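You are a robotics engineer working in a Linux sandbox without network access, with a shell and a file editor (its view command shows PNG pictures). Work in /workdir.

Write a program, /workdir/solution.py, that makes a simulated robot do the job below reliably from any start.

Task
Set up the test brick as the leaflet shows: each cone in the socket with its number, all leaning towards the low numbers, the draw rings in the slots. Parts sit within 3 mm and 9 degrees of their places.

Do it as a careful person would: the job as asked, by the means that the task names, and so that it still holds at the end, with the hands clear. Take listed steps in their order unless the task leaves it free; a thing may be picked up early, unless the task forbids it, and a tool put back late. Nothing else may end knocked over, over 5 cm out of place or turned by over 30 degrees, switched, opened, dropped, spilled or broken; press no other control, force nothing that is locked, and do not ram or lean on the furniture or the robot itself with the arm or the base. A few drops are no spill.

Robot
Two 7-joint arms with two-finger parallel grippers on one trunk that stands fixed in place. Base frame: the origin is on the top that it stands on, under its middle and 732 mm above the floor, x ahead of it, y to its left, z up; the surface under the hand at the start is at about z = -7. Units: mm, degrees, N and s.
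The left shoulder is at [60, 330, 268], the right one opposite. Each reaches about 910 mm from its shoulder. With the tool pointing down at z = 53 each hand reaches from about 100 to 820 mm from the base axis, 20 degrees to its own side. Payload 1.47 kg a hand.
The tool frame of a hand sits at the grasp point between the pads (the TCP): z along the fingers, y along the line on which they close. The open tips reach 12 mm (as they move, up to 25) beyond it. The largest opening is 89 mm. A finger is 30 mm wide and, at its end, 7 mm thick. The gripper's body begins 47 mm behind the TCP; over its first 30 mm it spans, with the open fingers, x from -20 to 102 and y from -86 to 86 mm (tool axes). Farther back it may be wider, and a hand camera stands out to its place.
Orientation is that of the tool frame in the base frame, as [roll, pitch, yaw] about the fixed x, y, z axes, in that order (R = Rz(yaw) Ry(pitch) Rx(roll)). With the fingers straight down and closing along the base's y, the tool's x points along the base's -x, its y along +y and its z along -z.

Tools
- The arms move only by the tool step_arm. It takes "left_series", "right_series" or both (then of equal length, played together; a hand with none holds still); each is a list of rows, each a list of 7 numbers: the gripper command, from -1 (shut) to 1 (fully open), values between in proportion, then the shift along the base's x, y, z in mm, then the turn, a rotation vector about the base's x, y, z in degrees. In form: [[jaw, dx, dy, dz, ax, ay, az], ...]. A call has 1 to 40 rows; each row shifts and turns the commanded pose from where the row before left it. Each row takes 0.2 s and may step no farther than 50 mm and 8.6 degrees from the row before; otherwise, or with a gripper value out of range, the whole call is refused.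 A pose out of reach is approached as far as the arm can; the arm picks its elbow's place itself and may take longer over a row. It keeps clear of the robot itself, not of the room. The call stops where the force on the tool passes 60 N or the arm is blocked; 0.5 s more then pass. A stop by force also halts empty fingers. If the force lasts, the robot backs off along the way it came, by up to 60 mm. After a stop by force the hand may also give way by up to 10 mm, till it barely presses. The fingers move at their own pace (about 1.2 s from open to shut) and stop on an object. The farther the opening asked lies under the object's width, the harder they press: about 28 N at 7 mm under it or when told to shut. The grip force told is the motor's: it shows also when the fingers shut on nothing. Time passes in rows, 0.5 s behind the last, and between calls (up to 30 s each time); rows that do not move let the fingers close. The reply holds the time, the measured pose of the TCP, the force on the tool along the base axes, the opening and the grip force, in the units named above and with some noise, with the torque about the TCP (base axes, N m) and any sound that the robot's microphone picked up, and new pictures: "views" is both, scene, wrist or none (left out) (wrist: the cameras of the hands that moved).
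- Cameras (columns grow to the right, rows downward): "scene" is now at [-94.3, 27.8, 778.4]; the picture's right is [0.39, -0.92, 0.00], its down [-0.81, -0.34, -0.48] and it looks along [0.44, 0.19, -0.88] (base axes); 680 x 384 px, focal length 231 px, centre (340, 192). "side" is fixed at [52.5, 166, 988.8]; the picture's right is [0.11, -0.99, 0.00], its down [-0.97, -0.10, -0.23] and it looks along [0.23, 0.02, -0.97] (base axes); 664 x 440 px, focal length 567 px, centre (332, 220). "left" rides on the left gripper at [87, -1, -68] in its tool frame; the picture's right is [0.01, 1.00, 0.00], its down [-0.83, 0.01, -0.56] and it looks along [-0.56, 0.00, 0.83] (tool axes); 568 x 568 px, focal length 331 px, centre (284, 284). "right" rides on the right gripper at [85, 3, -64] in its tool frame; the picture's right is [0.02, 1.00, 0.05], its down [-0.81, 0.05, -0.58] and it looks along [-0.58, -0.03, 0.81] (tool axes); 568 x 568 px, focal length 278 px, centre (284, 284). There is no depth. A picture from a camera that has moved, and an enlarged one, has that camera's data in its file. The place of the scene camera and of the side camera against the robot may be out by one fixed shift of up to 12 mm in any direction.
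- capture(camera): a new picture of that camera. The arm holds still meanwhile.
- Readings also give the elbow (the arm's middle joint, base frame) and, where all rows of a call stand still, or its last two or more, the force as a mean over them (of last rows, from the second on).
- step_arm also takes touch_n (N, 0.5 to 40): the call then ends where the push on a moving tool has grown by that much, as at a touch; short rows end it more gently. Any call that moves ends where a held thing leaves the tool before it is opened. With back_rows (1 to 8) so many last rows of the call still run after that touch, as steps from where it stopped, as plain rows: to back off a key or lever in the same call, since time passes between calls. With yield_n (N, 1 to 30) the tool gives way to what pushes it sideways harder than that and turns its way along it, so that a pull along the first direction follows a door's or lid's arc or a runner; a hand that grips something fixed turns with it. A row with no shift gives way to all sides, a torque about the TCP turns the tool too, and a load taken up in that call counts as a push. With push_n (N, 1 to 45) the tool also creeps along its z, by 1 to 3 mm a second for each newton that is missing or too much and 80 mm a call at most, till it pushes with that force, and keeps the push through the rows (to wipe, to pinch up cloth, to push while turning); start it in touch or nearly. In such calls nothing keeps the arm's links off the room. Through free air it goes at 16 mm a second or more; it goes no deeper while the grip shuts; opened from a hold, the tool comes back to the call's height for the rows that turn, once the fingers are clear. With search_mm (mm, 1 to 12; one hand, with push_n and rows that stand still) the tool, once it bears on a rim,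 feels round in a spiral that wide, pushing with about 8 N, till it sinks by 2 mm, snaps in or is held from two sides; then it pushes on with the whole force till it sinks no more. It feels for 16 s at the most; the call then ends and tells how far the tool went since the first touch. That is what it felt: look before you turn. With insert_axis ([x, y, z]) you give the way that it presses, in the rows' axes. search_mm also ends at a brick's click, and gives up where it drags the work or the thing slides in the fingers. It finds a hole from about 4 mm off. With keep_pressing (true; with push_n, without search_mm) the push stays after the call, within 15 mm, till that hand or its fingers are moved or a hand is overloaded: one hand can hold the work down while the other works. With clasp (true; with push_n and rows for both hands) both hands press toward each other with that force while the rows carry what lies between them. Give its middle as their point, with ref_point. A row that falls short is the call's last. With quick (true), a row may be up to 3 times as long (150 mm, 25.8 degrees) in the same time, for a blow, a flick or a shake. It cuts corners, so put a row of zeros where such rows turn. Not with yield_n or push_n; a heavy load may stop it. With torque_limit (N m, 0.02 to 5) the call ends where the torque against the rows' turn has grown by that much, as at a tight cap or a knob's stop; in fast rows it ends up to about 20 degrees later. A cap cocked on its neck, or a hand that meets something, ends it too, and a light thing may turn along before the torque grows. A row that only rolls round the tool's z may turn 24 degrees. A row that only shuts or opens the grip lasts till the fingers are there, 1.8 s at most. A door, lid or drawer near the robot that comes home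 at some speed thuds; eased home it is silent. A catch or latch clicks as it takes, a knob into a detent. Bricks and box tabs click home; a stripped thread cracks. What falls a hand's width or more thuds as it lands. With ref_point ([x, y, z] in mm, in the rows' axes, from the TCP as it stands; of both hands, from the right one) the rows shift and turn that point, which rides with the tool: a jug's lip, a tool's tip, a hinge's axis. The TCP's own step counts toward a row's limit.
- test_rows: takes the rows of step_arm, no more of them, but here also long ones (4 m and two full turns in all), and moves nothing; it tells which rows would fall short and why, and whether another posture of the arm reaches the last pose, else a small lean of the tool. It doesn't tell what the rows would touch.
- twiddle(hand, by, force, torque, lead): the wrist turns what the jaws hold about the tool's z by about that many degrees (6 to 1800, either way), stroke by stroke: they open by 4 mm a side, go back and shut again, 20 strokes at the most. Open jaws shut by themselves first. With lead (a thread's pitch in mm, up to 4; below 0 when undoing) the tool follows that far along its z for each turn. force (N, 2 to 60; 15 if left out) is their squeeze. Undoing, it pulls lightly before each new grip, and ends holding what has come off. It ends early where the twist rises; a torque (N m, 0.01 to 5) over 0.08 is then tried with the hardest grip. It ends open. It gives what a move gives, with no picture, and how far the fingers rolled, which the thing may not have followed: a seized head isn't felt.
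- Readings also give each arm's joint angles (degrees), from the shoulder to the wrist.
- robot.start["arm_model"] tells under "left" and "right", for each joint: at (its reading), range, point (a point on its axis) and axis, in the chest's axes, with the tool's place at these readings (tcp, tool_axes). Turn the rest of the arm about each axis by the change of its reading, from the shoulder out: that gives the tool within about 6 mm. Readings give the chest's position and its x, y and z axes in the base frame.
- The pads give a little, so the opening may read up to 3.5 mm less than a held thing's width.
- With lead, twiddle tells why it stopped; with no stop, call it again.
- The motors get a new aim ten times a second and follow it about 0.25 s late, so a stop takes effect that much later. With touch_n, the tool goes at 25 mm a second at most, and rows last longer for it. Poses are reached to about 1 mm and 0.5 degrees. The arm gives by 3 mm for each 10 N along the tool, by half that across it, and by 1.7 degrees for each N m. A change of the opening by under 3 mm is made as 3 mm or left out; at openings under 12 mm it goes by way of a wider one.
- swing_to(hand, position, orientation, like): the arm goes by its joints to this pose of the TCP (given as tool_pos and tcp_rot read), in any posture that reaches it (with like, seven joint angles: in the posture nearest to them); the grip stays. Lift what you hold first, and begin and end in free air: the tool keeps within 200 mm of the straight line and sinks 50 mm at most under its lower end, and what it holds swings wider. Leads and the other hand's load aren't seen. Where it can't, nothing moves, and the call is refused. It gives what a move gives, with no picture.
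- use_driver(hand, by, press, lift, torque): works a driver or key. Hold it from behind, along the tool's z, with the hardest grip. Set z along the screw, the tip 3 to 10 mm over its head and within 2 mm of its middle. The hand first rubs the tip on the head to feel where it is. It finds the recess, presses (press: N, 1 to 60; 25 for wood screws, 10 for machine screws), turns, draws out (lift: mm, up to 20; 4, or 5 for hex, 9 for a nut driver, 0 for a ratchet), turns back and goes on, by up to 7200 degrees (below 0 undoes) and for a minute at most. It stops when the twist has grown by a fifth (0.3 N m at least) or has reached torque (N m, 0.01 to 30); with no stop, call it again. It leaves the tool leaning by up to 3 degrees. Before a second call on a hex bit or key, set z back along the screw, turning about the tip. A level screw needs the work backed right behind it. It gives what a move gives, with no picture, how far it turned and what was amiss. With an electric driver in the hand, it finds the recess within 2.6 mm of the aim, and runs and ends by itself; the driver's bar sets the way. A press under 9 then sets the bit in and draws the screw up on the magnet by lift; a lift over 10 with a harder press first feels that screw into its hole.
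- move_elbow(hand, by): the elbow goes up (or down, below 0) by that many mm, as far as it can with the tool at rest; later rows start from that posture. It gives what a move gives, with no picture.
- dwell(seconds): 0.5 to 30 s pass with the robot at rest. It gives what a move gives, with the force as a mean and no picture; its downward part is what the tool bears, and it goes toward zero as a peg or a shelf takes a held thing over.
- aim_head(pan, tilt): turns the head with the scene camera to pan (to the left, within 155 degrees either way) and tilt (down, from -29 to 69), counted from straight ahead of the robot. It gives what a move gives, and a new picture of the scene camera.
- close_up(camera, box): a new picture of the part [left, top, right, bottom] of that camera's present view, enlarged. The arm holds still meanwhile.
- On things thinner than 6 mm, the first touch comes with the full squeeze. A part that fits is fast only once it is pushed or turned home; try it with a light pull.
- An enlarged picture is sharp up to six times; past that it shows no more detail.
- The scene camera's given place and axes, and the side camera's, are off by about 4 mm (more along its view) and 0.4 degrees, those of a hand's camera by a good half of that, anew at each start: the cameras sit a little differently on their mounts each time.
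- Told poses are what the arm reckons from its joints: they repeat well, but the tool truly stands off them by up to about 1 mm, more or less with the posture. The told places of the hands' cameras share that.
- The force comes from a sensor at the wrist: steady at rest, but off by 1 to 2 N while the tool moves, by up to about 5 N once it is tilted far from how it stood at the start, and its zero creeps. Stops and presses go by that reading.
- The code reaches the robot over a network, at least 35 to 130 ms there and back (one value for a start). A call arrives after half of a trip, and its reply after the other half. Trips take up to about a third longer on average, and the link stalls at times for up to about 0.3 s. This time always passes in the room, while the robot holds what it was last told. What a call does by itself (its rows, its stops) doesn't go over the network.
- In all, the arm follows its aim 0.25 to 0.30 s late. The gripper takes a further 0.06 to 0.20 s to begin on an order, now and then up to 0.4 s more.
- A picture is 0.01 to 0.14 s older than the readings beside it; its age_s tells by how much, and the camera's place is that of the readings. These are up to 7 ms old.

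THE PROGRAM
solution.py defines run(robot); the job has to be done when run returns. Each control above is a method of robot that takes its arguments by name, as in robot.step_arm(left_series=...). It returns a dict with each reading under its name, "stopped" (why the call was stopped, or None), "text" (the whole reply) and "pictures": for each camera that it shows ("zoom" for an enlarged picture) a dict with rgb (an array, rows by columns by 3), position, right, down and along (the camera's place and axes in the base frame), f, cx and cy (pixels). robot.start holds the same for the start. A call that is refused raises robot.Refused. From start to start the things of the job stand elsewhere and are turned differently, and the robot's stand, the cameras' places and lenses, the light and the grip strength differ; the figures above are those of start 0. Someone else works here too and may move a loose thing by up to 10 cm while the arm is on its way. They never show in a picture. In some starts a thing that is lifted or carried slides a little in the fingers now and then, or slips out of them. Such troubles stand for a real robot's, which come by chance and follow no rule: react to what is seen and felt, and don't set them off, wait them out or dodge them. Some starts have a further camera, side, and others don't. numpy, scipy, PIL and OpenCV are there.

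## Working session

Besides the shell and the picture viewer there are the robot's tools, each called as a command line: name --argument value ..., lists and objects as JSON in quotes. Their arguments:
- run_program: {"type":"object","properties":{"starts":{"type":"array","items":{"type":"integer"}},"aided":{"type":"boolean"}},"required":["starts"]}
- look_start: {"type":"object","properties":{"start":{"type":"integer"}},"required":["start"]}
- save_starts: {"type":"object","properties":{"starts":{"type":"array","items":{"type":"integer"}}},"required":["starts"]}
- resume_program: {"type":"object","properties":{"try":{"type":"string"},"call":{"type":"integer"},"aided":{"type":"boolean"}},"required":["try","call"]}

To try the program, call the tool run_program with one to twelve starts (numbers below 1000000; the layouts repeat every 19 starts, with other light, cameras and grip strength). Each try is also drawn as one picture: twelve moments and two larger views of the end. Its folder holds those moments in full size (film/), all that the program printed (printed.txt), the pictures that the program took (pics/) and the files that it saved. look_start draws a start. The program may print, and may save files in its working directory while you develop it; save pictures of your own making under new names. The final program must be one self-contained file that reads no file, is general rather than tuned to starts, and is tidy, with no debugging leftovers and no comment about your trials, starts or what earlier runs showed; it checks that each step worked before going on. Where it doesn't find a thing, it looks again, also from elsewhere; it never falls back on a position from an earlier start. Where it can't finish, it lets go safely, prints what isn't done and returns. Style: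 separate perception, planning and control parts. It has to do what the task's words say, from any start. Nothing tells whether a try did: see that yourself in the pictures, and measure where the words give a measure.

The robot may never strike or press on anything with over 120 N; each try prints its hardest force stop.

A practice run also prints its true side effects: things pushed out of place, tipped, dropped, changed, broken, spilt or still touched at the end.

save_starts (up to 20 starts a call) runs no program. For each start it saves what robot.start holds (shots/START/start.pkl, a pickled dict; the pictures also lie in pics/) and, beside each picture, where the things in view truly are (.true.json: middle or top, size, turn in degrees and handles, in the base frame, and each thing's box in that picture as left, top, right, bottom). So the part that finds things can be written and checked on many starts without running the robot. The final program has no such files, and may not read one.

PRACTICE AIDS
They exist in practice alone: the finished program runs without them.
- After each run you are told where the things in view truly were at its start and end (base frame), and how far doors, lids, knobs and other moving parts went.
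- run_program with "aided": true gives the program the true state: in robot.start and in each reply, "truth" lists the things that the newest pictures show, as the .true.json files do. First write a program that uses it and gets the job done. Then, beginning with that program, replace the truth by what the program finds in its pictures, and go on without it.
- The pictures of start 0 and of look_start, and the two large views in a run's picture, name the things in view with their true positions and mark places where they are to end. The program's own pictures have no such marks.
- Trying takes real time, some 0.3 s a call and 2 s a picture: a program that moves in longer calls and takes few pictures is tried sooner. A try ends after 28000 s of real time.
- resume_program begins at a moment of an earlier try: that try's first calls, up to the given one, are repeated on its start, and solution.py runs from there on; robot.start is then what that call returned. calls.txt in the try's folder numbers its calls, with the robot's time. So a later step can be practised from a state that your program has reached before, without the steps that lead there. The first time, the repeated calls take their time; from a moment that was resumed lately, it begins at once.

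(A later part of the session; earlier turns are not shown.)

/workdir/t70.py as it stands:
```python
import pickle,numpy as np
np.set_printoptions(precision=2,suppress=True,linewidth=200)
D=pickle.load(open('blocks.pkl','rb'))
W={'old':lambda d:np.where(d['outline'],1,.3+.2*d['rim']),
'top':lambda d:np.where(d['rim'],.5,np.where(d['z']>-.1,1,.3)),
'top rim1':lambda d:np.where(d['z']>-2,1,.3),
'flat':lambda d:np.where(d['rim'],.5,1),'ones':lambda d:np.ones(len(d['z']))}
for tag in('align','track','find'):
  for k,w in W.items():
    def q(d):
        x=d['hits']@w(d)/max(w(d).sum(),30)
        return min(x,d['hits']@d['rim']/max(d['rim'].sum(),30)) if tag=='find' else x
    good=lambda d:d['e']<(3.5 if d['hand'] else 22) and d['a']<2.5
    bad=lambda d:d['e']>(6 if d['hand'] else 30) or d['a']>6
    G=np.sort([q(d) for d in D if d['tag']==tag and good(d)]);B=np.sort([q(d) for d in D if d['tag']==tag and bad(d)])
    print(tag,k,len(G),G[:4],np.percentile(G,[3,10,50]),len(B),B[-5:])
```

```bash
cd /workdir && cat src/d_finding.py && python3 t70.py
```

```text
# ======================================================================================
# Perception: finding the things
# ======================================================================================

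TABLE_GUESS = -5.0
SEARCH_AREA = (620, 450)
# How far a part may be from a guess: shifts along and turns about x, y and z.
RESTING, SEATED, LOOSE = [3, 3, 0.5, 0, 0, 8], [1.5, 1.5, 0.7, 5, 5, 5], [3, 3, 3, 8, 8, 8]
SLID, SWIVELLED = [4, 1.2, 6, 5, 15, 6], [4, 1.5, 6, 10, 12, 10]
Match = collections.namedtuple("Match", "quality pose")
NO_MATCH = Match(0.0, None)
GOOD_BLOCK, GOOD_PART, CLEAR_PART = 0.58, 0.72, 0.9
Glimpse = collections.namedtuple("Glimpse", "view pixel colour")


def best_of(matches):
    return max(matches, key=lambda match: match.quality, default=NO_MATCH)


def ranked(matches):
    return sorted(matches, key=lambda match: -match.quality)


def consensus(matches):
    """The best match, rated by the sum of the qualities of all that agree with it."""
    def backing(pose):
        return sum(m.quality for m in matches if is_near(m.pose, pose, 5, 15))

    return best_of(Match(backing(m.pose), m.pose) for m in ranked(matches))


def level_grid(frame, half_x, half_y, step):
    """Points of a frame's x-y plane, as rows (along y) by columns (along x) by 3."""
    x, y = np.meshgrid(*(np.arange(-round(h / step), round(h / step) + 1) * step
                         for h in (half_x, half_y)))
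    return apply(frame, np.stack([x, y, 0 * x], -1))


def rectify(view, image, points, others=()):
    """An image's values at a grid of points, and whether each point is in plain sight."""
    pixels = view.project(points)
    return sample(image, pixels), sample(view.free - view.silhouette(view.in_frame(others)), pixels) > 0.5


def leaflet_sighting(view, area):
    """The leaflet is much lighter than the bench, which lies round the level frame `area`."""
    light = cv2.morphologyEx(view.tones[..., 0], cv2.MORPH_CLOSE, np.ones((7, 7)))
    table, seen = rectify(view, light, level_grid(area, 150, 250, 10))
    bench = np.median(table[seen] if seen.any() else light)
    return Sighting(view, LEAFLET, np.clip((light - bench - 0.3) / 0.45, 0, 1))


def fit_leaflet(sightings, guess, reaches):
    def poses(x):
        return [nudged(guess, x) @ scaling(1 + x[6])] * len(sightings)

    pose = poses(fit_edges(sightings, poses, [30, 30, 2, 0, 0, 8, 0.06], reaches))[0]
    return Match(min(sighting.support(pose) for sighting in sightings), pose)


def find_leaflet(view):
    """The scaled pose of the leaflet, a large light board that faces the robot, or None."""
    sighting = leaflet_sighting(view, shift([250, 0, TABLE_GUESS]))
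    steps = np.linspace(0.06, 0.94, 7)[:, None]
    edges = list(zip(SHEET, np.roll(SHEET, -1, 0)))
    border = np.vstack([a + steps * (b - a) for a, b in edges])
    outward = np.repeat([unit((a + b) / 2 - SHEET.mean(0)) for a, b in edges], len(steps), 0)

    def contrast(layers, pose, places, width):
        probes = apply(pose, np.vstack([border - width * outward, border + width * outward]))
        inner, outer = np.split(sample(layers, view.project(places[:, None] + probes)), 2, 1)
        return ((inner[..., 0] - 1.5 * outer[..., 0]) * inner[..., 1] * outer[..., 1]).mean(1)

    coarse, fine = (np.dstack([blur(sighting.likeness, sigma), view.free]) for sigma in (2.5, 0.5))
    places = level_grid(shift([600, 0, TABLE_GUESS]), 300, 600, 15).reshape(-1, 3)
    guesses, fits = [], []
    for yaw, size in itertools.product(range(-180, 12, 4), (0.96, 1.03, 1.1)):
        pose = turn(Z * yaw) @ scaling(size)
        score = contrast(coarse, pose, places, 16)
        guesses.append(Match(score.max(), shift(places[score.argmax()]) @ pose))
    for (_, guess), first in itertools.product(ranked(guesses)[:10], (0, 2)):
        support, pose = fit_leaflet([sighting], guess, (25, 18, 12, 8, 6)[first:])
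        fits.append(Match(support * contrast(fine, pose, np.zeros((1, 3)), 9)[0], pose))
    quality, pose = best_of(fits)
    return pose if quality > 0.2 else None


def find_bench(views, leaflet):
    """A frame under the leaflet whose x runs along the planks, and so along the back wall."""
    frame = upright(leaflet[:3, 3], heading(leaflet[:3, 0]))
    points = level_grid(frame @ shift([0, -330, 0]), 480, 300, 2.0)
    grains = []
    for view in views:
        light, free = rectify(view, tone(view.rgb)[..., 0], points, [(LEAFLET_STAND, leaflet)])
        if free.any():
            bare = free & (np.abs(blur(light, 2) - np.median(light[free])) < 0.35)
            grain = np.clip(blur(light, 0.8) - blur(light, 2.5), -0.05, 0.05)
            grains.append(grain * cv2.erode(np.uint8(bare), np.ones((9, 9))))

    def streakiness(yaw):
        across = (points @ (frame @ turn(Z * yaw))[:3, 1] / 4).ravel()
        strips = (across - across.min() + 0.25).astype(int)
        return sum((np.bincount(strips, grain.ravel()) ** 4).sum() for grain in grains)

    return frame @ turn(Z * max(np.arange(-35, 35, 0.5), key=streakiness))


def calibrate(view, tool):
    """By how much, in tool axes, a hand camera sits off its told place; None if unclear."""
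    pads = [(x, y, z) for x in (-5, 5) for y in (-45, 45) for z in (-5, -15)]
    dark = np.clip(1 - (view.tones[..., 0] - view.tone_at(apply(tool, pads))[0]) / 0.7, 0, 1)
    sighting = Sighting(view, OPEN_FINGERS, dark, [(KNUCKLES, tool)])
    x = fit_edges([sighting], lambda x: [tool @ shift(x)], [3, 3, 3], [7, 5, 3, 2, 1, 0.7])
    return -x if sighting.support(tool @ shift(x)) > 0.6 else None


def block_cues(view, points, step, others):
    """Two maps of a level grid: how yellowish and light it is, and where small spots stand out."""
    rgb, seen = rectify(view, blur(view.rgb, 0.8), points, others)
    tones, ground = tone(rgb), tone(cv2.medianBlur(np.uint8(rgb), int(30 / step) * 2 + 1))
    wood = tones @ np.float32([0.4, -0.4, 1])
    wood -= np.percentile(wood[seen], 35) if seen.any() else 0
    spots = np.linalg.norm((tones - ground) * [0.7, 1, 1], axis=-1)
    return [np.float32(seen * (cue.clip(0, 0.5) - 0.15)) for cue in (wood, spots)]


def block_patterns(shape, points):
    """The weights of both cues at these points of a block's top and of its surroundings."""
    beyond = (np.abs(points[..., :2]) - shape.corners.max(0)[:2]).max(-1)
    holes = np.zeros(beyond.shape, bool)
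    for corners, _ in shape.rims:
        inward = np.cross(Z, np.roll(corners, -1, 0) - corners)
        holes |= (points @ inward.T - (corners * inward).sum(1)).min(-1) > 0
    top, around = (beyond < 0) & ~holes, np.abs(beyond - 16) < 12
    return [a / a.sum() - b / b.sum() for a, b in ((top, around), (holes, top | around))]


def fit_block(view, shape, guess, doubt, others=(), size_doubt=0.0, height_doubt=0.0):
    """Refines the pose of a block, which may be off by about `doubt` mm."""
    def poses(x):
        return [nudged(guess, x) @ scaling(1 + x[6])]

    sighting = Sighting(view, shape, None, others)
    reaches = [r for r in (8, 5, 3) if r <= 2 * doubt] + [2, 1, 0.6]
    x = fit_edges([sighting], poses, [doubt, doubt, height_doubt, 0, 0, doubt / 2, size_doubt], reaches)
    pose = poses(x)[0]
    quality = sighting.support(pose)
    return Match(min(quality, sighting.support(pose, rims_only=True)) if size_doubt else quality, pose)


def find_blocks(view, shape, area, scale, others=()):
    """Matches for the brick or the holder anywhere round the level frame `area`, the best first."""
    step, yaws = 3.0, np.arange(0, 360, 4)
    points = level_grid(area @ shift(-Z * shape.corners[:, 2].min() * scale), *SEARCH_AREA, step)
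    left, top, width, height = cv2.boundingRect(np.uint8(view.contains(view.project(points))))
    if min(width, height) < 20:
        return []
    points = points[top:top + height, left:left + width]
    cues = block_cues(view, points, step, others)
    patterns = block_patterns(shape, level_grid(np.eye(4), 168, 168, step) / scale)
    side = len(patterns[0])
    best, best_yaw = np.full((2, height, width), -1.0)
    for yaw in yaws:
        spin = cv2.getRotationMatrix2D((side // 2, side // 2), -float(yaw), 1)
        score = sum(cv2.filter2D(cue, -1, cv2.warpAffine(pattern, spin, (side, side)),
                                 borderType=cv2.BORDER_CONSTANT) for cue, pattern in zip(cues, patterns))
        best_yaw[score > best] = yaw
        best = np.maximum(best, score)
    matches = []
    while len(matches) < 4 and best.max() > 0.06:
        peak = np.unravel_index(best.argmax(), best.shape)
        rough = upright(points[peak], heading(area[:3, 0]) + best_yaw[peak]) @ scaling(scale)
        quality, pose = best_of(fit_block(view, shape, rough @ turn(Z * flip), 5, others, size_doubt=0.04)
                                for flip in (0, 180))
        matches.append(Match(quality, squared(pose) @ scaling(scale)))
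        best[np.linalg.norm(points - points[peak], axis=-1) < 80] = -1
    return ranked(matches)


def measure_block(views, shape, guess, others=()):
    """A block's pose with its true height and scale, from views of different sides."""
    def poses(x):
        return [nudged(guess, x) @ scaling(1 + x[6])] * len(views)

    sightings = [Sighting(view, shape, None, others) for view in views]
    x = fit_edges(sightings, poses, [5, 5, 6, 0, 0, 2, 0.04], [6, 4, 3, 2, 1.5, 1])
    pose = poses(x)[0]
    return Match(min(fit_block(view, shape, pose, 1, others).quality for view in views), pose)


def part_mask(view, shape, pose, shrink=1):
    """The pixels that a part fills; one can see through a ring."""
    mask = view.silhouette(shape.placed(pose), shrink)
    bores = [view.fill([apply(pose, corners)], shrink) for corners, _ in shape.rims]
    return mask & ~np.min(bores, 0) if bores else mask


def colour_in(view, mask):
    chosen = view.tones[(mask > 0) & (view.free > 0)]
    return np.median(chosen, 0) if len(chosen) else np.zeros(3, np.float32)


def refine(sightings, guess, spread, reach, shakes=0, frame=None):
    """Lays a part on the edges within reach; `spread` tells how far it may shift and turn.

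    A poor fit may have caught on a wrong edge, and is shaken up to so many times.
    """
    def poses(x):
        return [nudged(guess, x, frame)] * len(sightings)

    def attempt(start, widest):
        reaches = [r for r in (8, 5, 3, 2, 1, 0.6) if r <= widest]
        x = fit_edges(sightings, poses, spread, reaches, start)
        support = np.mean([s.support(pose) for s, pose in zip(sightings, poses(x))])
        return support - 0.003 * length(x / np.maximum(spread, 1e-6)) ** 2, x

    quality, best = attempt(0.0, reach)
    for k, jolt in enumerate(np.random.default_rng(0).normal(size=(shakes, 6)) * spread):
        if k and quality > 0.96 - k / 600:
            break
        start, widest = ((best + jolt / 2, 2), (best + jolt / 2, 3), (jolt, 3))[k % 3] if k else (0.0, 1)
        rival, x = attempt(start, widest)
        if rival > quality + 0.005:
            quality, best = rival, x
    return Match(quality, poses(best)[0])


def polish(sightings, guess, spread, frame=None):
    return refine(sightings, guess, spread, max(3, 2 * max(spread[:3])), 36, frame)


def part_sighting(view, shape, guess, others):
    return Sighting(view, shape, view.likeness(colour_in(view, part_mask(view, shape, guess))), others)


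def fit_part(view, shape, guess, spread, others=(), frame=None):
    """Refines the pose of a part that is known to within a few mm."""
    return polish([part_sighting(view, shape, guess, others)], guess, spread, frame)


def fit_free_part(view, shape, guess, spread, others):
    """Refines the pose of a part at rest; a cone that stands has its foot as level as may be."""
    match = fit_part(view, shape, guess, spread, others)
    if shape is CONE and match.pose[2, 2] > 0.7:
        twin = max((match.pose @ twin for twin in CONE_TWINS), key=lambda pose: pose[2, 2])
        if twin[2, 2] > match.pose[2, 2]:
            return fit_part(view, shape, twin, SEATED, others)
    return match


def find_held(view, shape, guess, frame, others):
    """The match of a part that has shifted in the pads' frame; a ring may slide far, and swivel."""
    def axle(pose):
        return make_pose(frame[:3, :3], apply(pose, Z * RING_AXLE))

    slid = [shift(drop * frame[:3, 2]) @ guess for drop in range(0, 25 if shape is RING else 1, 8)]
    match = best_of(fit_part(view, shape, pose, SLID, others, frame) for pose in slid)
    if shape is CONE or match.quality > GOOD_PART:
        return match
    swivelled = [nudged(pose, [0, 0, 0, 0, swivel, 0], axle(pose))
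                 for pose in slid for swivel in range(-100, 101, 20)]
    rough = ranked(refine([part_sighting(view, shape, pose, others)], pose, SWIVELLED, 8, 0, axle(pose))
                   for pose in swivelled)
    return best_of(fit_part(view, shape, pose, SWIVELLED, others, axle(pose)) for _, pose in rough[:3])


def find_cone_in_hole(view, floor, others):
    """The match and the colour of a cone that stands, turned any way, on a hole's floor."""
    colour = view.tone_at(apply(floor, np.vstack([circle(3, 6) + Z * z for z in range(16, 34, 3)])))
    sightings = [Sighting(view, CONE, view.likeness(colour), others)]
    rough = best_of(refine(sightings, floor @ turn(Z * yaw), RESTING, 5) for yaw in range(0, 360, 20))
    match = best_of(fit_part(view, CONE, rough.pose @ turn(Z * yaw), RESTING, others)
                    for yaw in ((0,) if rough.quality > 0.9 else (0, 120, 240)))
    return match, colour_in(view, part_mask(view, CONE, match.pose))


def name_cones(colours):
    """For the tones of some cones in the same light, which of CONE_TINTS each one has."""
    known = np.array(list(CONE_TINTS.values()))
    if len(colours) < 3:
        return ()
    return min(itertools.permutations(range(len(known)), len(colours)),
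               key=lambda order: np.var(colours - known[list(order)], 0) @ [0.1, 1, 1])


def find_blobs(view, tint, area, others):
    """Small patches that differ from the bench by about this tint, the likeliest first.

    Each is given by its middle in the picture and its colour.
    """
    tones, seen = rectify(view, view.tones, level_grid(area, *SEARCH_AREA, 8), others)
    bench = np.median(tones[seen], 0) if seen.sum() > 10 else np.median(view.tones, (0, 1))
    ground = view.background(110 / view.mm_per_pixel(view.on_plane(view.size / 2, area[:3, 3])))
    weights = np.float32([0.3, 1, 0.7])
    off, wanted = (view.tones - ground) * weights, (bench + tint - ground) * weights
    scale = np.maximum(np.linalg.norm(wanted, axis=-1), 0.15)
    share = (off * unit(wanted)).sum(-1) / scale
    astray = np.linalg.norm(np.cross(off, unit(wanted)), axis=-1) / scale - 0.3 * share
    score = np.minimum(share, 1.2) - astray.clip(0) / np.maximum(share, 1)
    screens = [pair for pair in view.in_frame(others) if pair[0] not in BRICK.solids + HOLDER.solids]
    mask = np.uint8((score > 0.36) & (view.free > view.silhouette(screens)))
    count, labels, stats, middles = cv2.connectedComponentsWithStats(
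        cv2.morphologyEx(mask, cv2.MORPH_OPEN, np.ones((2, 2))))
    blobs = []
    for k in range(1, count):
        point = view.on_plane(middles[k], area[:3, 3] + 25 * Z)
        extent = stats[k, cv2.CC_STAT_AREA] * view.mm_per_pixel(point) ** 2
        if 120 < extent < 6000 and np.all(np.abs(apply(inverse(area), point)[:2]) < SEARCH_AREA):
            merit = score[labels == k].mean() * min(extent, 600)
            blobs.append((merit, middles[k], colour_in(view, labels == k)))
    return [blob[1:] for blob in sorted(blobs, key=lambda blob: -blob[0])]


def find_part(glimpse, shape, rests, possible, others):
    """The best possible match for a part that lies, turned any way, in one of these rests."""
    view, pixel, colour = glimpse
    sighting = Sighting(view, shape, view.likeness(colour), others)
    shrink = max(1, int(1.0 / view.mm_per_pixel(view.on_plane(pixel, rests[0][:3, 3]))))
    evidence = cv2.resize(np.float32((sighting.likeness - 0.35) * view.free),
                          tuple(view.size // shrink), interpolation=cv2.INTER_AREA)
    slack = 20
    evidence = np.pad(evidence, slack)
    guesses = []
    for rest, yaw in itertools.product(rests, range(0, 360, 10)):
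        pose = turn(Z * yaw) @ rest
        middle = apply(pose, shape.middle)
        mask = part_mask(view, shape, shift(view.on_plane(pixel, middle) - middle) @ pose, shrink)
        halo = cv2.dilate(mask, np.ones((7, 7)))
        left, top, width, height = cv2.boundingRect(halo)
        if not width:
            continue
        pattern = np.float32(1.5 * mask - 0.5 * halo)[top:top + height, left:left + width]
        window = evidence[top:top + height + 2 * slack, left:left + width + 2 * slack]
        _, score, _, at = cv2.minMaxLoc(cv2.matchTemplate(window, pattern, cv2.TM_CCORR))
        found = view.on_plane(pixel + (np.array(at) - slack) * shrink, middle)
        guesses.append(Match(score, shift(found - middle) @ pose))
    likely = itertools.islice(filter(possible, (guess.pose for guess in ranked(guesses))), 16)
    match = best_of(refine([sighting], pose, RESTING, 3) for pose in likely)
    return polish([sighting], match.pose, RESTING) if match.quality > 0.3 else match


def crossing(glimpses):
    """The point at which the lines of sight of two glimpses meet from different sides, or None."""
    eyes = [view.eye for view, _, _ in glimpses]
    rays = [unit(view.rays(pixel)) for view, pixel, _ in glimpses]
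    if angle_between(*rays) < 20:
        return None
    across = [np.eye(3) - np.outer(ray, ray) for ray in rays]
    point = np.linalg.solve(sum(across), sum(a @ eye for a, eye in zip(across, eyes)))
    return point if length(across[0] @ (point - eyes[0])) < 12 else None


def confirm(sightings, guess):
    """The match of a part in the later of two views, rated by the view that supports it less."""
    earlier, later = (polish([sighting], guess, RESTING) for sighting in sightings)
    return Match(min(earlier.quality, later.quality) * is_near(earlier.pose, later.pose, 5, 3), later.pose)


def find_tumbled(sightings, shape, scale, centre):
    """The match of a part that may lean any way about this centre; by a random search."""
    body = (shape.points - 1.5 * shape.out)[::len(shape.points) // 70]
    heart = body.mean(0)
    likenesses = [blur(s.likeness, 1 / s.view.mm_per_pixel(centre)) for s in sightings]
    random = np.random.default_rng(0)
    turns, places = Rotation.random(600, random), np.tile(centre, (600, 1))
    for keep, jolt in ((300, 5.0), (150, 3.0), (80, 2.0), (40, 1.2)):
        family = np.repeat(np.arange(len(places)), 40)
        jolts = random.normal(size=(len(family), 6)) * jolt
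        jolts[::40] = 0
        turns = Rotation.from_rotvec(3 * jolts[:, 3:], degrees=True) * turns[family]
        places = places[family] + jolts[:, :3]
        points = scale * (body - heart) @ turns.as_matrix().swapaxes(1, 2) + places[:, None]
        score = sum(sample(likeness, s.view.project(points)).mean(1)
                    for s, likeness in zip(sightings, likenesses)).reshape(-1, 40)
        fittest = np.argsort(-score.max(1))[:keep]
        chosen = 40 * fittest + score.argmax(1)[fittest]
        turns, places = turns[chosen], places[chosen]
    rough = best_of(refine(sightings, make_pose(scale * axes, place) @ shift(-heart), LOOSE, 5)
                    for axes, place in zip(turns.as_matrix(), places))
    return polish(sightings, rough.pose, LOOSE)
align old 242 [0.45 0.59 0.61 0.67] [0.77 0.83 0.92] 733 [0.61 0.62 0.65 0.79 0.8 ]
align top 242 [0.45 0.78 0.79 0.8 ] [0.82 0.86 0.92] 733 [0.61 0.62 0.65 0.68 0.8 ]
align top rim1 242 [0.5  0.75 0.76 0.78] [0.79 0.83 0.9 ] 733 [0.53 0.53 0.54 0.65 0.73]
align flat 242 [0.45 0.68 0.69 0.72] [0.79 0.84 0.93] 733 [0.61 0.65 0.66 0.73 0.8 ]
align ones 242 [0.5  0.71 0.71 0.75] [0.78 0.82 0.9 ] 733 [0.53 0.54 0.54 0.7  0.73]
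track old 245 [0.33 0.33 0.36 0.37] [0.4  0.53 0.87] 687 [0.58 0.59 0.6  0.6  0.62]
track top 245 [0.32 0.34 0.35 0.37] [0.41 0.53 0.88] 687 [0.6  0.6  0.61 0.63 0.63]
track top rim1 245 [0.32 0.37 0.38 0.38] [0.4  0.54 0.86] 687 [0.56 0.56 0.57 0.58 0.63]
track flat 245 [0.32 0.35 0.37 0.37] [0.42 0.56 0.87] 687 [0.59 0.59 0.6  0.6  0.61]
track ones 245 [0.34 0.35 0.38 0.38] [0.41 0.55 0.85] 687 [0.55 0.56 0.56 0.56 0.58]
find old 140 [0.62 0.68 0.68 0.69] [0.69 0.71 0.78] 1042 [0.57 0.58 0.58 0.62 0.62]
find top 140 [0.62 0.68 0.68 0.69] [0.7  0.71 0.78] 1042 [0.57 0.57 0.58 0.58 0.62]
find top rim1 140 [0.62 0.68 0.68 0.69] [0.7  0.71 0.78] 1042 [0.57 0.57 0.58 0.58 0.62]
find flat 140 [0.62 0.68 0.68 0.69] [0.69 0.71 0.78] 1042 [0.57 0.57 0.58 0.58 0.58]
find ones 140 [0.62 0.68 0.68 0.69] [0.7  0.71 0.78] 1042 [0.57 0.58 0.58 0.58 0.59]
```

```bash
cd /workdir && cat src/a_geometry.py src/b_models.py
```

```text
"""Sets five firing cones and three draw rings into a test brick.

Units are mm, degrees and N; poses are 4 x 4 matrices in the base frame.
The parts of this file: geometry, models, perception, planning, control, the job.
"""
import collections
import contextlib
import itertools

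import cv2
import numpy as np
from scipy.optimize import linear_sum_assignment
from scipy.spatial import ConvexHull
from scipy.spatial.transform import Rotation

# ======================================================================================
# Geometry
# ======================================================================================

X, Y, Z = np.eye(3)


def unit(v):
    v = np.asarray(v, float)
    return v / np.maximum(np.linalg.norm(v, axis=-1, keepdims=True), 1e-12)


def length(v):
    return float(np.linalg.norm(v))


def make_pose(axes, origin=(0, 0, 0)):
    pose = np.eye(4)
    pose[:3, :3] = axes
    pose[:3, 3] = origin
    return pose


def shift(v):
    return make_pose(np.eye(3), v)


def turn(rotvec):
    return make_pose(cv2.Rodrigues(np.radians(np.asarray(rotvec, float)))[0])


def scaling(factor):
    return np.diag([factor, factor, factor, 1.0])


def size_of(pose):
    return length(pose[:3, 0])


def squared(pose):
    """The pose with unit axes at exact right angles."""
    axes = Rotation.from_matrix(pose[:3, :3] / size_of(pose)).as_matrix()
    return make_pose(axes, pose[:3, 3])


def upright(origin, yaw):
    return shift(origin) @ turn(Z * yaw)


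def apply(pose, points):
    return np.asarray(points, float) @ pose[:3, :3].T + pose[:3, 3]


def inverse(pose):
    return np.linalg.inv(pose)


def heading(v):
    return float(np.degrees(np.arctan2(v[1], v[0])))


def wrap(angle):
    return (angle + 180.0) % 360.0 - 180.0


def angle_between(a, b):
    return float(np.degrees(np.arccos(np.clip(unit(a) @ unit(b), -1, 1))))


def difference(a, b):
    """The shift and the rotation vector, in base axes, that lead from pose a to pose b."""
    spin = Rotation.from_matrix(b[:3, :3] @ a[:3, :3].T).as_rotvec(degrees=True)
    return b[:3, 3] - a[:3, 3], spin


def gap(a, b):
    """Distance and angle between two poses."""
    return tuple(length(d) for d in difference(a, b))


def is_near(a, b, distance, angle):
    return bool(np.all(np.less(gap(squared(a), squared(b)), (distance, angle))))


def between(a, b, share):
    return nudged(a, np.concatenate(difference(a, b)) * share)


def nudged(pose, x, frame=None):
    """The pose shifted by x[:3] and turned by x[3:6] in a frame (base axes at its origin)."""
    frame = shift(pose[:3, 3]) if frame is None else frame
    return frame @ shift(x[:3]) @ turn(x[3:6]) @ inverse(frame) @ pose


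def circle(radius, count, first=0.0):
    angles = np.radians(first + np.arange(count) * 360.0 / count)
    return radius * np.stack([np.cos(angles), np.sin(angles), 0 * angles], 1)


def rectangle(width, depth):
    return np.array([[-1, -1, 0], [1, -1, 0], [1, 1, 0], [-1, 1, 0]]) * [width / 2, depth / 2, 0]


class Solid:
    """A convex body: its corners, its faces (normal . p <= offset) and its edges."""

    def __init__(self, corners):
        self.corners = np.asarray(corners, float)
        hull = ConvexHull(self.corners)
        planes, face_of = np.unique(np.round(hull.equations, 6) + 0.0, axis=0, return_inverse=True)
        self.normals, self.offsets = planes[:, :3], -planes[:, 3]
        self.edges = []
        for i, (simplex, neighbours) in enumerate(zip(hull.simplices, hull.neighbors)):
            for k, j in enumerate(neighbours):
                first, second = self.normals[face_of[i]], self.normals[face_of[j]]
                if i < j and first @ second < 0.99999:
                    self.edges.append((*self.corners[np.delete(simplex, k)], first, second))
        between = [np.linspace(a, b, min(int(length(b - a) / 8) + 2, 8))[1:-1]
                   for a, b, _, _ in self.edges]
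        self.skeleton = np.vstack([self.corners, *between])

    @staticmethod
    def box(x, y, z):
        return Solid(list(itertools.product(x, y, z)))

    @staticmethod
    def pillar(radius, bottom, top):
        return Solid(np.vstack([circle(radius, 12) + bottom, circle(radius, 12) + top]))

    def distance(self, points):
        """A lower bound of each point's distance; negative inside."""
        return (points @ self.normals.T - self.offsets).max(-1)

    def entry(self, eye, points, grow):
        """Where each ray from the eye enters the body (1 is at the point); inf if it misses."""
        room = self.offsets + grow - self.normals @ eye
        rate = (points - eye) @ self.normals.T
        rate[np.abs(rate) < 1e-9] = 1e-9
        crossing = room / rate
        enter = np.where(rate < 0, crossing, 0.0).max(1).clip(0)
        leave = np.where(rate > 0, crossing, np.inf).min(1)
        return np.where(enter < leave, enter, np.inf)


class Shape:
    """A body of convex solids, with points along all lines that may show in a picture.

    `rims` are further closed lines, as (corners, normal of the face they lie on); they run
    anticlockwise about that normal and bound a hole or a dark print.
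    """

    def __init__(self, solids, rims=(), spacing=1.0):
        self.solids, self.rims = solids, rims
        self.corners = np.vstack([s.corners for s in solids])
        self.middle = (self.corners.min(0) + self.corners.max(0)) / 2
        lines = [(a, b, m, n, unit(m + n)) for s in solids for a, b, m, n in s.edges]
        edge_count = len(lines)
        for corners, normal in rims:
            for a, b in zip(corners, np.roll(corners, -1, 0)):
                lines.append((a, b, normal, normal, unit(np.cross(normal, b - a))))
        rows, on_rim = [], []
        for index, (a, b, m, n, out) in enumerate(lines):
            count = max(1, round(length(b - a) / spacing))
            for t in (np.arange(count) + 0.5) / count:
                rows.append((a + t * (b - a), unit(b - a), m, n, out))
                on_rim.append(index >= edge_count)
        self.points, self.along, self.face_a, self.face_b, self.out = np.array(rows).swapaxes(0, 1)
        self.on_rim = np.array(on_rim)
        self.sharp = self.on_rim | ((self.face_a * self.face_b).sum(1) < 0.6)

    def placed(self, pose):
        return [(solid, pose) for solid in self.solids]

    def lines_seen(self, eye):
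        """Indices of the points that show from the eye, and which of them are on the outline."""
        sight = eye - self.points
        a, b = (sight * self.face_a).sum(1) > 0, (sight * self.face_b).sum(1) > 0
        index = np.flatnonzero((a != b) | (a & self.sharp))
        points = self.points[index]
        first = np.min([s.entry(eye, points, -0.05) for s in self.solids], 0)
        joined = np.sum([s.distance(points) < 0.05 for s in self.solids], 0) > 1
        shows = self.on_rim[index] | ((first > 1) & ~joined)
        return index[shows], ((a != b)[index] & np.isinf(first))[shows]


# ======================================================================================
# Models. The kit's sizes are nominal; one common scale factor is measured at each start.
# ======================================================================================

BRICK_SIZE = (228.0, 113.6, 31.7)
SOCKETS = [np.array([41.8 * k - 1.9, 25.7, 0.0]) for k in range(-2, 3)]
SLOTS = [np.array([69.6 * k, -32.9, 0.0]) for k in range(-1, 2)]
SOCKET_DEPTH, SLOT_DEPTH = 10.0, 10.0
CHAMFER = ((1.42, 0.0), (0.42, 1.55))  # The play and the depth at its upper and lower edge.

HOLDER_SIZE = (189.0, 95.5, 18.0)
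HOLES = [np.array([x, y, 0.0]) for x, y in
         ((-72, 26), (0, 26), (72, 26), (-44, -26), (44, -26))]
HOLE_RADIUS, HOLE_DEPTH = 11.75, 10.0
HOLDER_FLAT = np.array([0, -20, 0.0])

CONE_HEIGHT, CONE_FOOT, CONE_LEAN = 74.2, 11.8, 8.8
CONE_RADIUS, CONE_TIP_RADIUS = 10.38, 3.2
CONE_TAPER = 1.5 * (CONE_RADIUS - CONE_TIP_RADIUS) / (CONE_HEIGHT - CONE_FOOT)

RING_RADIUS, RING_BORE, RING_WIDTH, RING_AXLE = 21.9, 15.9, 15.1, 33.2
RING_FOOT = (29.9, 16.0, 18.0)

# How a part's tone differs from the bench's: pink, yellow, green, blue, white; brick red.
CONE_TINTS = {8: (0.3, 0.27, -0.07), 9: (0.2, 0.0, 0.6), 10: (0.1, -0.43, 0.0),
              11: (0.0, -0.33, -0.62), 12: (0.55, -0.08, -0.13)}
RING_TINT = (-0.3, 0.43, 0.3)


def brick_shape():
    """Origin in the middle of the top; the numbers rise along x."""
    x, y, z = BRICK_SIZE
    body = Solid.box((-x / 2, x / 2), (-y / 2, y / 2), (-z, 0))
    rims = []
    for play, depth in CHAMFER:
        rims += [circle(CONE_RADIUS + 2 * play, 3) + p - depth * Z for p in SOCKETS]
        rims += [rectangle(*np.add(RING_FOOT[:2], 2 * play)) + p - depth * Z for p in SLOTS]
    return Shape([body], [(rim, Z) for rim in rims], 2.0)


def holder_shape():
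    """Origin in the middle of the top."""
    x, y, z = HOLDER_SIZE
    body = Solid.box((-x / 2, x / 2), (-y / 2, y / 2), (-z, 0))
    return Shape([body], [(circle(HOLE_RADIUS, 24) + p, Z) for p in HOLES], 3.0)


def cone_section(height):
    rise = np.clip((height - CONE_FOOT) / (CONE_HEIGHT - CONE_FOOT), 0, 1)
    radius = CONE_RADIUS + rise * (CONE_TIP_RADIUS - CONE_RADIUS)
    return circle(radius, 3) + [-CONE_LEAN * rise, 0, height]


def cone_shape():
    """Origin in the middle of the sole; the cone leans towards -x."""
    sole, waist, tip = (cone_section(h) for h in (0, CONE_FOOT, CONE_HEIGHT))
    return Shape([Solid(np.vstack([sole, waist])), Solid(np.vstack([waist, tip]))], spacing=0.8)


def ring_shape(bevel=1.6):
    """Origin in the middle of the sole; the ring's axis lies along y."""
    def hoop(radius, y):
        return circle(radius, 36)[:, [0, 2, 1]] + [0, y, RING_AXLE]

    half = RING_WIDTH / 2
    disc = Solid(np.vstack([hoop(RING_RADIUS - bevel, -half), hoop(RING_RADIUS, bevel - half),
                            hoop(RING_RADIUS, half - bevel), hoop(RING_RADIUS - bevel, half)]))
    x, y, z = RING_FOOT
    foot = Solid.box((-x / 2, x / 2), (-y / 2, y / 2), (0, z))
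    bores = [(hoop(RING_BORE, -half), -Y), (hoop(RING_BORE, half)[::-1], Y)]
    return Shape([disc, foot], bores, 1.2)


def resting(shape, down):
    """The shape lying on z = 0, on that face of its hull which points most nearly `down`."""
    hull = Solid(shape.corners)
    face = np.argmax(hull.normals @ down)
    normal = hull.normals[face]
    return shift(Z * hull.offsets[face]) @ turn(unit(np.cross(normal, -Z)) * angle_between(normal, -Z))


BRICK, HOLDER, CONE, RING = brick_shape(), holder_shape(), cone_shape(), ring_shape()
RESTS = {CONE: [resting(CONE, d) for d in (-Z, [-1, 0, -0.07], [5, 8.66, 1.3], [5, -8.66, 1.3])],
         RING: [resting(RING, d) for d in (-Z, Y, [1, 0, -0.22])]}
# Turned like this about its leaning axis, a cone looks the same but for its foot.
CONE_TWINS = [shift(Z * CONE_FOOT) @ turn(angle * unit([-CONE_LEAN, 0, CONE_HEIGHT - CONE_FOOT]))
              @ shift(-Z * CONE_FOOT) for angle in (120, 240)]
SYMMETRY = {CONE: (0,), RING: (0, 180)}
# Frames on the blocks' edges, away from the holes, with x pointing outwards.
BRINKS = {block: [turn(Z * side) @ shift([block.corners.max(0)[side % 180 // 90], along, 0])
                  for side, along in places]
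          for block, places in (
              (HOLDER, ((0, -20), (90, -36), (90, 36), (180, 20), (270, -78), (270, 0), (270, 78))),
              (BRICK, ((0, -5), (180, 5), (270, -100), (270, -35), (270, 35), (270, 100))))}
CONE_BED = 32.0  # A lying cone that rests with so much of its length does not tip.
BOUNDS = {CONE: CONE.solids,
          RING: [Solid([(x, y, z + RING_AXLE) for x, z, _ in circle(RING_RADIUS + 0.5, 12)
                        for y in (-RING_WIDTH / 2, RING_WIDTH / 2)]), RING.solids[1]]}

HANDS = ("left", "right")
FULL_OPENING, SHUT, RELEASE, STRAIGHT_ELBOW = 88.8, 2.5, 10.0, 30.0
PAD_WIDTH, PAD_THICKNESS, PAD_LENGTH = 32.0, 7.0, 41.0
FINGER = [
    Solid.box((-PAD_WIDTH / 2, PAD_WIDTH / 2), (0, PAD_THICKNESS), (-PAD_LENGTH, 0)),
    Solid.box((-9, 9), (PAD_THICKNESS, 14.5), (-45, -8)),
    Solid([(x, y, z) for x in (-14, 14) for y, z in
           ((1, -41), (16, -41), (52, -66), (48, -84), (4, -84))]),
]
PALM = [
    Solid([(x, y, z) for y in (-53, 53) for x, z in
           ((-21, -47), (31, -47), (-38, -130), (38, -130), (-38, -165), (38, -165))]),
    Solid.box((-59, -30), (-17, 17), (-124, -80)),
    Solid([(x, y, z) for y in (-18, 18) for x, z in
           ((76, -78), (98, -60), (113, -86), (92, -104), (36, -130), (36, -114))]),
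]


def tip_reach(opening):
    """How far the fingertips stand beyond the TCP; they swing on 55 mm links."""
    return float(np.sqrt(55.0 ** 2 - (opening / 2 - 9.0) ** 2) - 30.0)


def finger_poses(opening):
    return [turn(Z * side) @ shift([0, opening / 2, tip_reach(opening)]) for side in (0, 180)]


def gripper_solids(tool, opening):
    fingers = [(solid, tool @ pose) for pose in finger_poses(opening) for solid in FINGER]
    return fingers + [(solid, tool) for solid in PALM]


def open_fingers_shape():
    """The ends of the fully open fingers, as a hand camera sees them."""
    tip, inner = 12.0, FULL_OPENING / 2

    def plate(half, sides, short, radius):
        outline = [(half - radius + x, tip - short - radius + z)
                   for x, z in circle(radius, 16)[:5, :2]] + [(half, tip - 34)]
        return Solid([(sign * x, y, z) for x, z in outline for sign in (1, -1) for y in sides])

    layers = ((14.25, (0, 2), 1.5, 2.1), (16, (2, 7), 0, 4.25), (8.5, (7, 13.5), 6.6, 8.1))
    shape = Shape([plate(half, sign * (inner + np.array(sides)), short, radius)
                   for sign in (1, -1) for half, sides, short, radius in layers])
    shape.sharp[:] = False
    return shape


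OPEN_FINGERS = open_fingers_shape()
KNUCKLES = Solid.box((-17, 17), (-90, 90), (-60, -17))

# The leaflet is folded like a tent; its printed sheet leans back towards +y.
SHEET = np.array([[-205, -94, 4], [205, -94, 4], [205, 55, 263], [-205, 55, 263]], float)
LEAFLET = Shape([Solid(np.vstack([SHEET, SHEET + [0, 1.6, -1.2]]))], spacing=8.0)
LEAFLET_STAND = Solid(np.vstack([SHEET, rectangle(410, 194) + 3 * Y]))
LEAFLET_BERTH = 20.0
BALL = Solid(unit([p for p in itertools.product((-1, 0, 1), repeat=3) if any(p)]))
TOP = Solid.box((-2000, 2000), (-2000, 2000), (-500, 0))
LEDGE = 20.0  # The wall is at least this far behind anything that stands on the bench.
WALL = Solid.box((-2000, 2000), (0, 900), (-500, 2000))
COLUMN = Solid.pillar(64, [0, 0, -20], [0, 0, 320])
MAST = [Solid.pillar(48, [0, 0, -20], [0, 0, 85]), Solid.pillar(21, [0, 0, 120], [-165, 0, 700]),
        Solid([(x, side * y, z) for x, y in ((-110, 26), (70, 26), (71, 25))
               for side in (1, -1) for z in (90, 121)])]


def camera_pose(picture):
    axes = np.stack([picture[k] for k in ("right", "down", "along")], 1)
    return squared(make_pose(axes, picture["position"]))


class Arm:
    """One arm: its kinematics, its camera, and its state at the latest reading."""

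    def __init__(self, name, start):
        self.name = name
        told = start["arm_model"][name]
        chest = make_pose(np.array(start["chest axes"]).T, start["chest position"])
        self.home = np.array(told["at"])
        self.low, self.high = np.array(told["range"]).T
        self.points = apply(chest, told["point"])
        self.axes = unit(np.array(told["axis"]) @ chest[:3, :3].T)
        self.home_tool = squared(chest @ make_pose(np.array(told["tool_axes"]).T, told["tcp"]))
        self.shoulder = self.points[0]
        self.cross = np.cross(np.eye(3), self.axes[:, None])
        self.read(start)
        self.camera = inverse(self.tool) @ camera_pose(start["pictures"][name])
        self.correction = None
        self.part = self.hold = self.hold_opening = None
        self.tried = []

    def read(self, reply):
        axes = Rotation.from_euler("xyz", reply[self.name + "_tcp_rot"], degrees=True).as_matrix()
        self.tool = make_pose(axes, reply[self.name + "_tool_pos"])
        self.joints = np.array(reply[self.name + "_joint angles"], float)
        self.opening = min(reply[self.name + "_opening"], FULL_OPENING)
        self.force = np.array(reply[self.name + "_ft_force"], float)

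    def forward(self, joints):
        """The tool's pose, and a point on each joint's axis with its direction."""
        angles = np.radians(joints - self.home)[:, None, None]
        moves = np.tile(np.eye(4), (7, 1, 1))
        moves[:, :3, :3] += (np.sin(angles) * self.cross
                             + (1 - np.cos(angles)) * self.cross @ self.cross)
        moves[:, :3, 3] = self.points - np.einsum("nij,nj->ni", moves[:, :3, :3], self.points)
        for k in range(1, 7):
            moves[k] = moves[k - 1] @ moves[k]
        points = np.einsum("nij,nj->ni", moves[:, :3, :3], self.points) + moves[:, :3, 3]
        return moves[6] @ self.home_tool, points, np.einsum("nij,nj->ni", moves[:, :3, :3], self.axes)

    def stance(self, pose):
        """A tool pose as bearing, reach, height, two tilts and a twist, seen from the shoulder."""
        offset = pose[:3, 3] - self.shoulder
        local = turn(-Z * heading(offset)) @ pose
        tilt = unit(np.cross(-Z, local[:3, 2])) * angle_between(-Z, local[:3, 2])
        twist = heading((turn(-tilt) @ local)[:3, 0])
        return np.array([heading(offset), length(offset[:2]), pose[2, 3], *tilt[:2], twist])

    def present_stance(self):
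        """The stance of the tool now, with the twist wound the way that the last joint is."""
        stance, wound = self.stance(self.tool), -self.joints[6] * self.axes[0, 2]
        stance[5] = wound + wrap(stance[5] - wound)
        return stance

    def pose(self, stance):
        bearing, reach, height, roll, pitch, twist = stance
        return (upright(self.shoulder * [1, 1, 0], bearing) @ shift([reach, 0, height])
                @ turn([roll, pitch, 0]) @ turn(Z * twist) @ turn(X * 180))

    def track(self, joints, goal, swivel=1.0):
        """The joint angles after the least motion that brings the tool to the goal, or None.

        A small `swivel` keeps the elbow from swinging sideways unless it has to.
        """
        for _ in range(16):
            tool, points, axes = self.forward(joints)
            spin = cv2.Rodrigues(goal[:3, :3] @ tool[:3, :3].T)[0][:, 0]
            miss = np.concatenate([(goal[:3, 3] - tool[:3, 3]) / 300, spin])
            if length(miss) < 0.004:
                return joints
            slopes = np.vstack([np.cross(axes, tool[:3, 3] - points).T / 300, axes.T])
            ease = np.array([1, 1, swivel, 1, 1, 1, 1])
            for _ in range(3):
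                damped = (slopes * ease) @ slopes.T + 3e-4 * np.eye(6)
                step = np.degrees(ease * (slopes.T @ np.linalg.solve(damped, miss)))
                blocked = (joints >= self.high) & (step > 0) | (joints <= self.low) & (step < 0)
                if not blocked.any():
                    break
                ease = ease * ~blocked
            joints = np.clip(joints + step / max(1, np.abs(step).max() / 25), self.low, self.high)
        return None

    def posture(self, goal):
        """Joint angles that bring the tool to the goal with the elbow as high as may be, or None."""
        bearing, *_, twist = self.stance(goal) * self.axes[0, 2]
        upright_elbow = self.track(np.array([bearing, 0, 0, 100, 0, 80, -twist]), goal, 0.0)
        if upright_elbow is not None or length(apply(goal, -250 * Z) - self.shoulder) > 740:
            return upright_elbow
        return self.track(np.array([bearing + 20, -30, -20, 150, -10, 60, -0.9 * twist]), goal)

    def spheres(self, joints):
        """Centres and radii of spheres that cover the arm, from the shoulder to the wrist."""
        tool, points, axes = self.forward(joints)
        shoulder, upper, elbow, wrist = points[1:5]
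        crook = wrist + axes[4] * ((elbow - wrist) @ axes[4])
        chain = [shoulder, elbow, crook, wrist, apply(tool, [0, 0, -265]), apply(tool, [0, 0, -165])]
        links = list(zip(chain, chain[1:], (6, 2, 8, 2, 3), (54, 52, 48, 44, 41)))
        out = axes * np.sign(self.shoulder[1])
        links += [(shoulder, shoulder - 75 * out[1], 1, 56),
                  (shoulder - 75 * out[1], (shoulder + upper) / 2 - 30 * out[1], 2, 54),
                  (elbow, elbow + 80 * out[3], 1, 54),
                  (elbow + 80 * out[3], 0.6 * crook + 0.4 * wrist + 70 * out[3], 3, 50),
                  (0.4 * crook + 0.6 * wrist, wrist + 70 * out[5], 2, 42)]
        rows = np.array([(*(a + (b - a) * (k + 1) / count), radius)
                         for a, b, count, radius in links for k in range(count)])
        return rows[:, :3], rows[:, 3]

    def load(self):
        """The solids of the part in the hand, in tool axes."""
        return [] if self.part is None else self.part.solids(self.hold)

    def column(self):
        return COLUMN, shift(self.shoulder * [1, 1, 0])

    def solids(self):
        """The arm as it stands, without the hand."""
        balls = zip(*self.spheres(self.joints))
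        return [self.column()] + [(BALL, shift(c) @ scaling(1.1 * r)) for c, r in balls]
```

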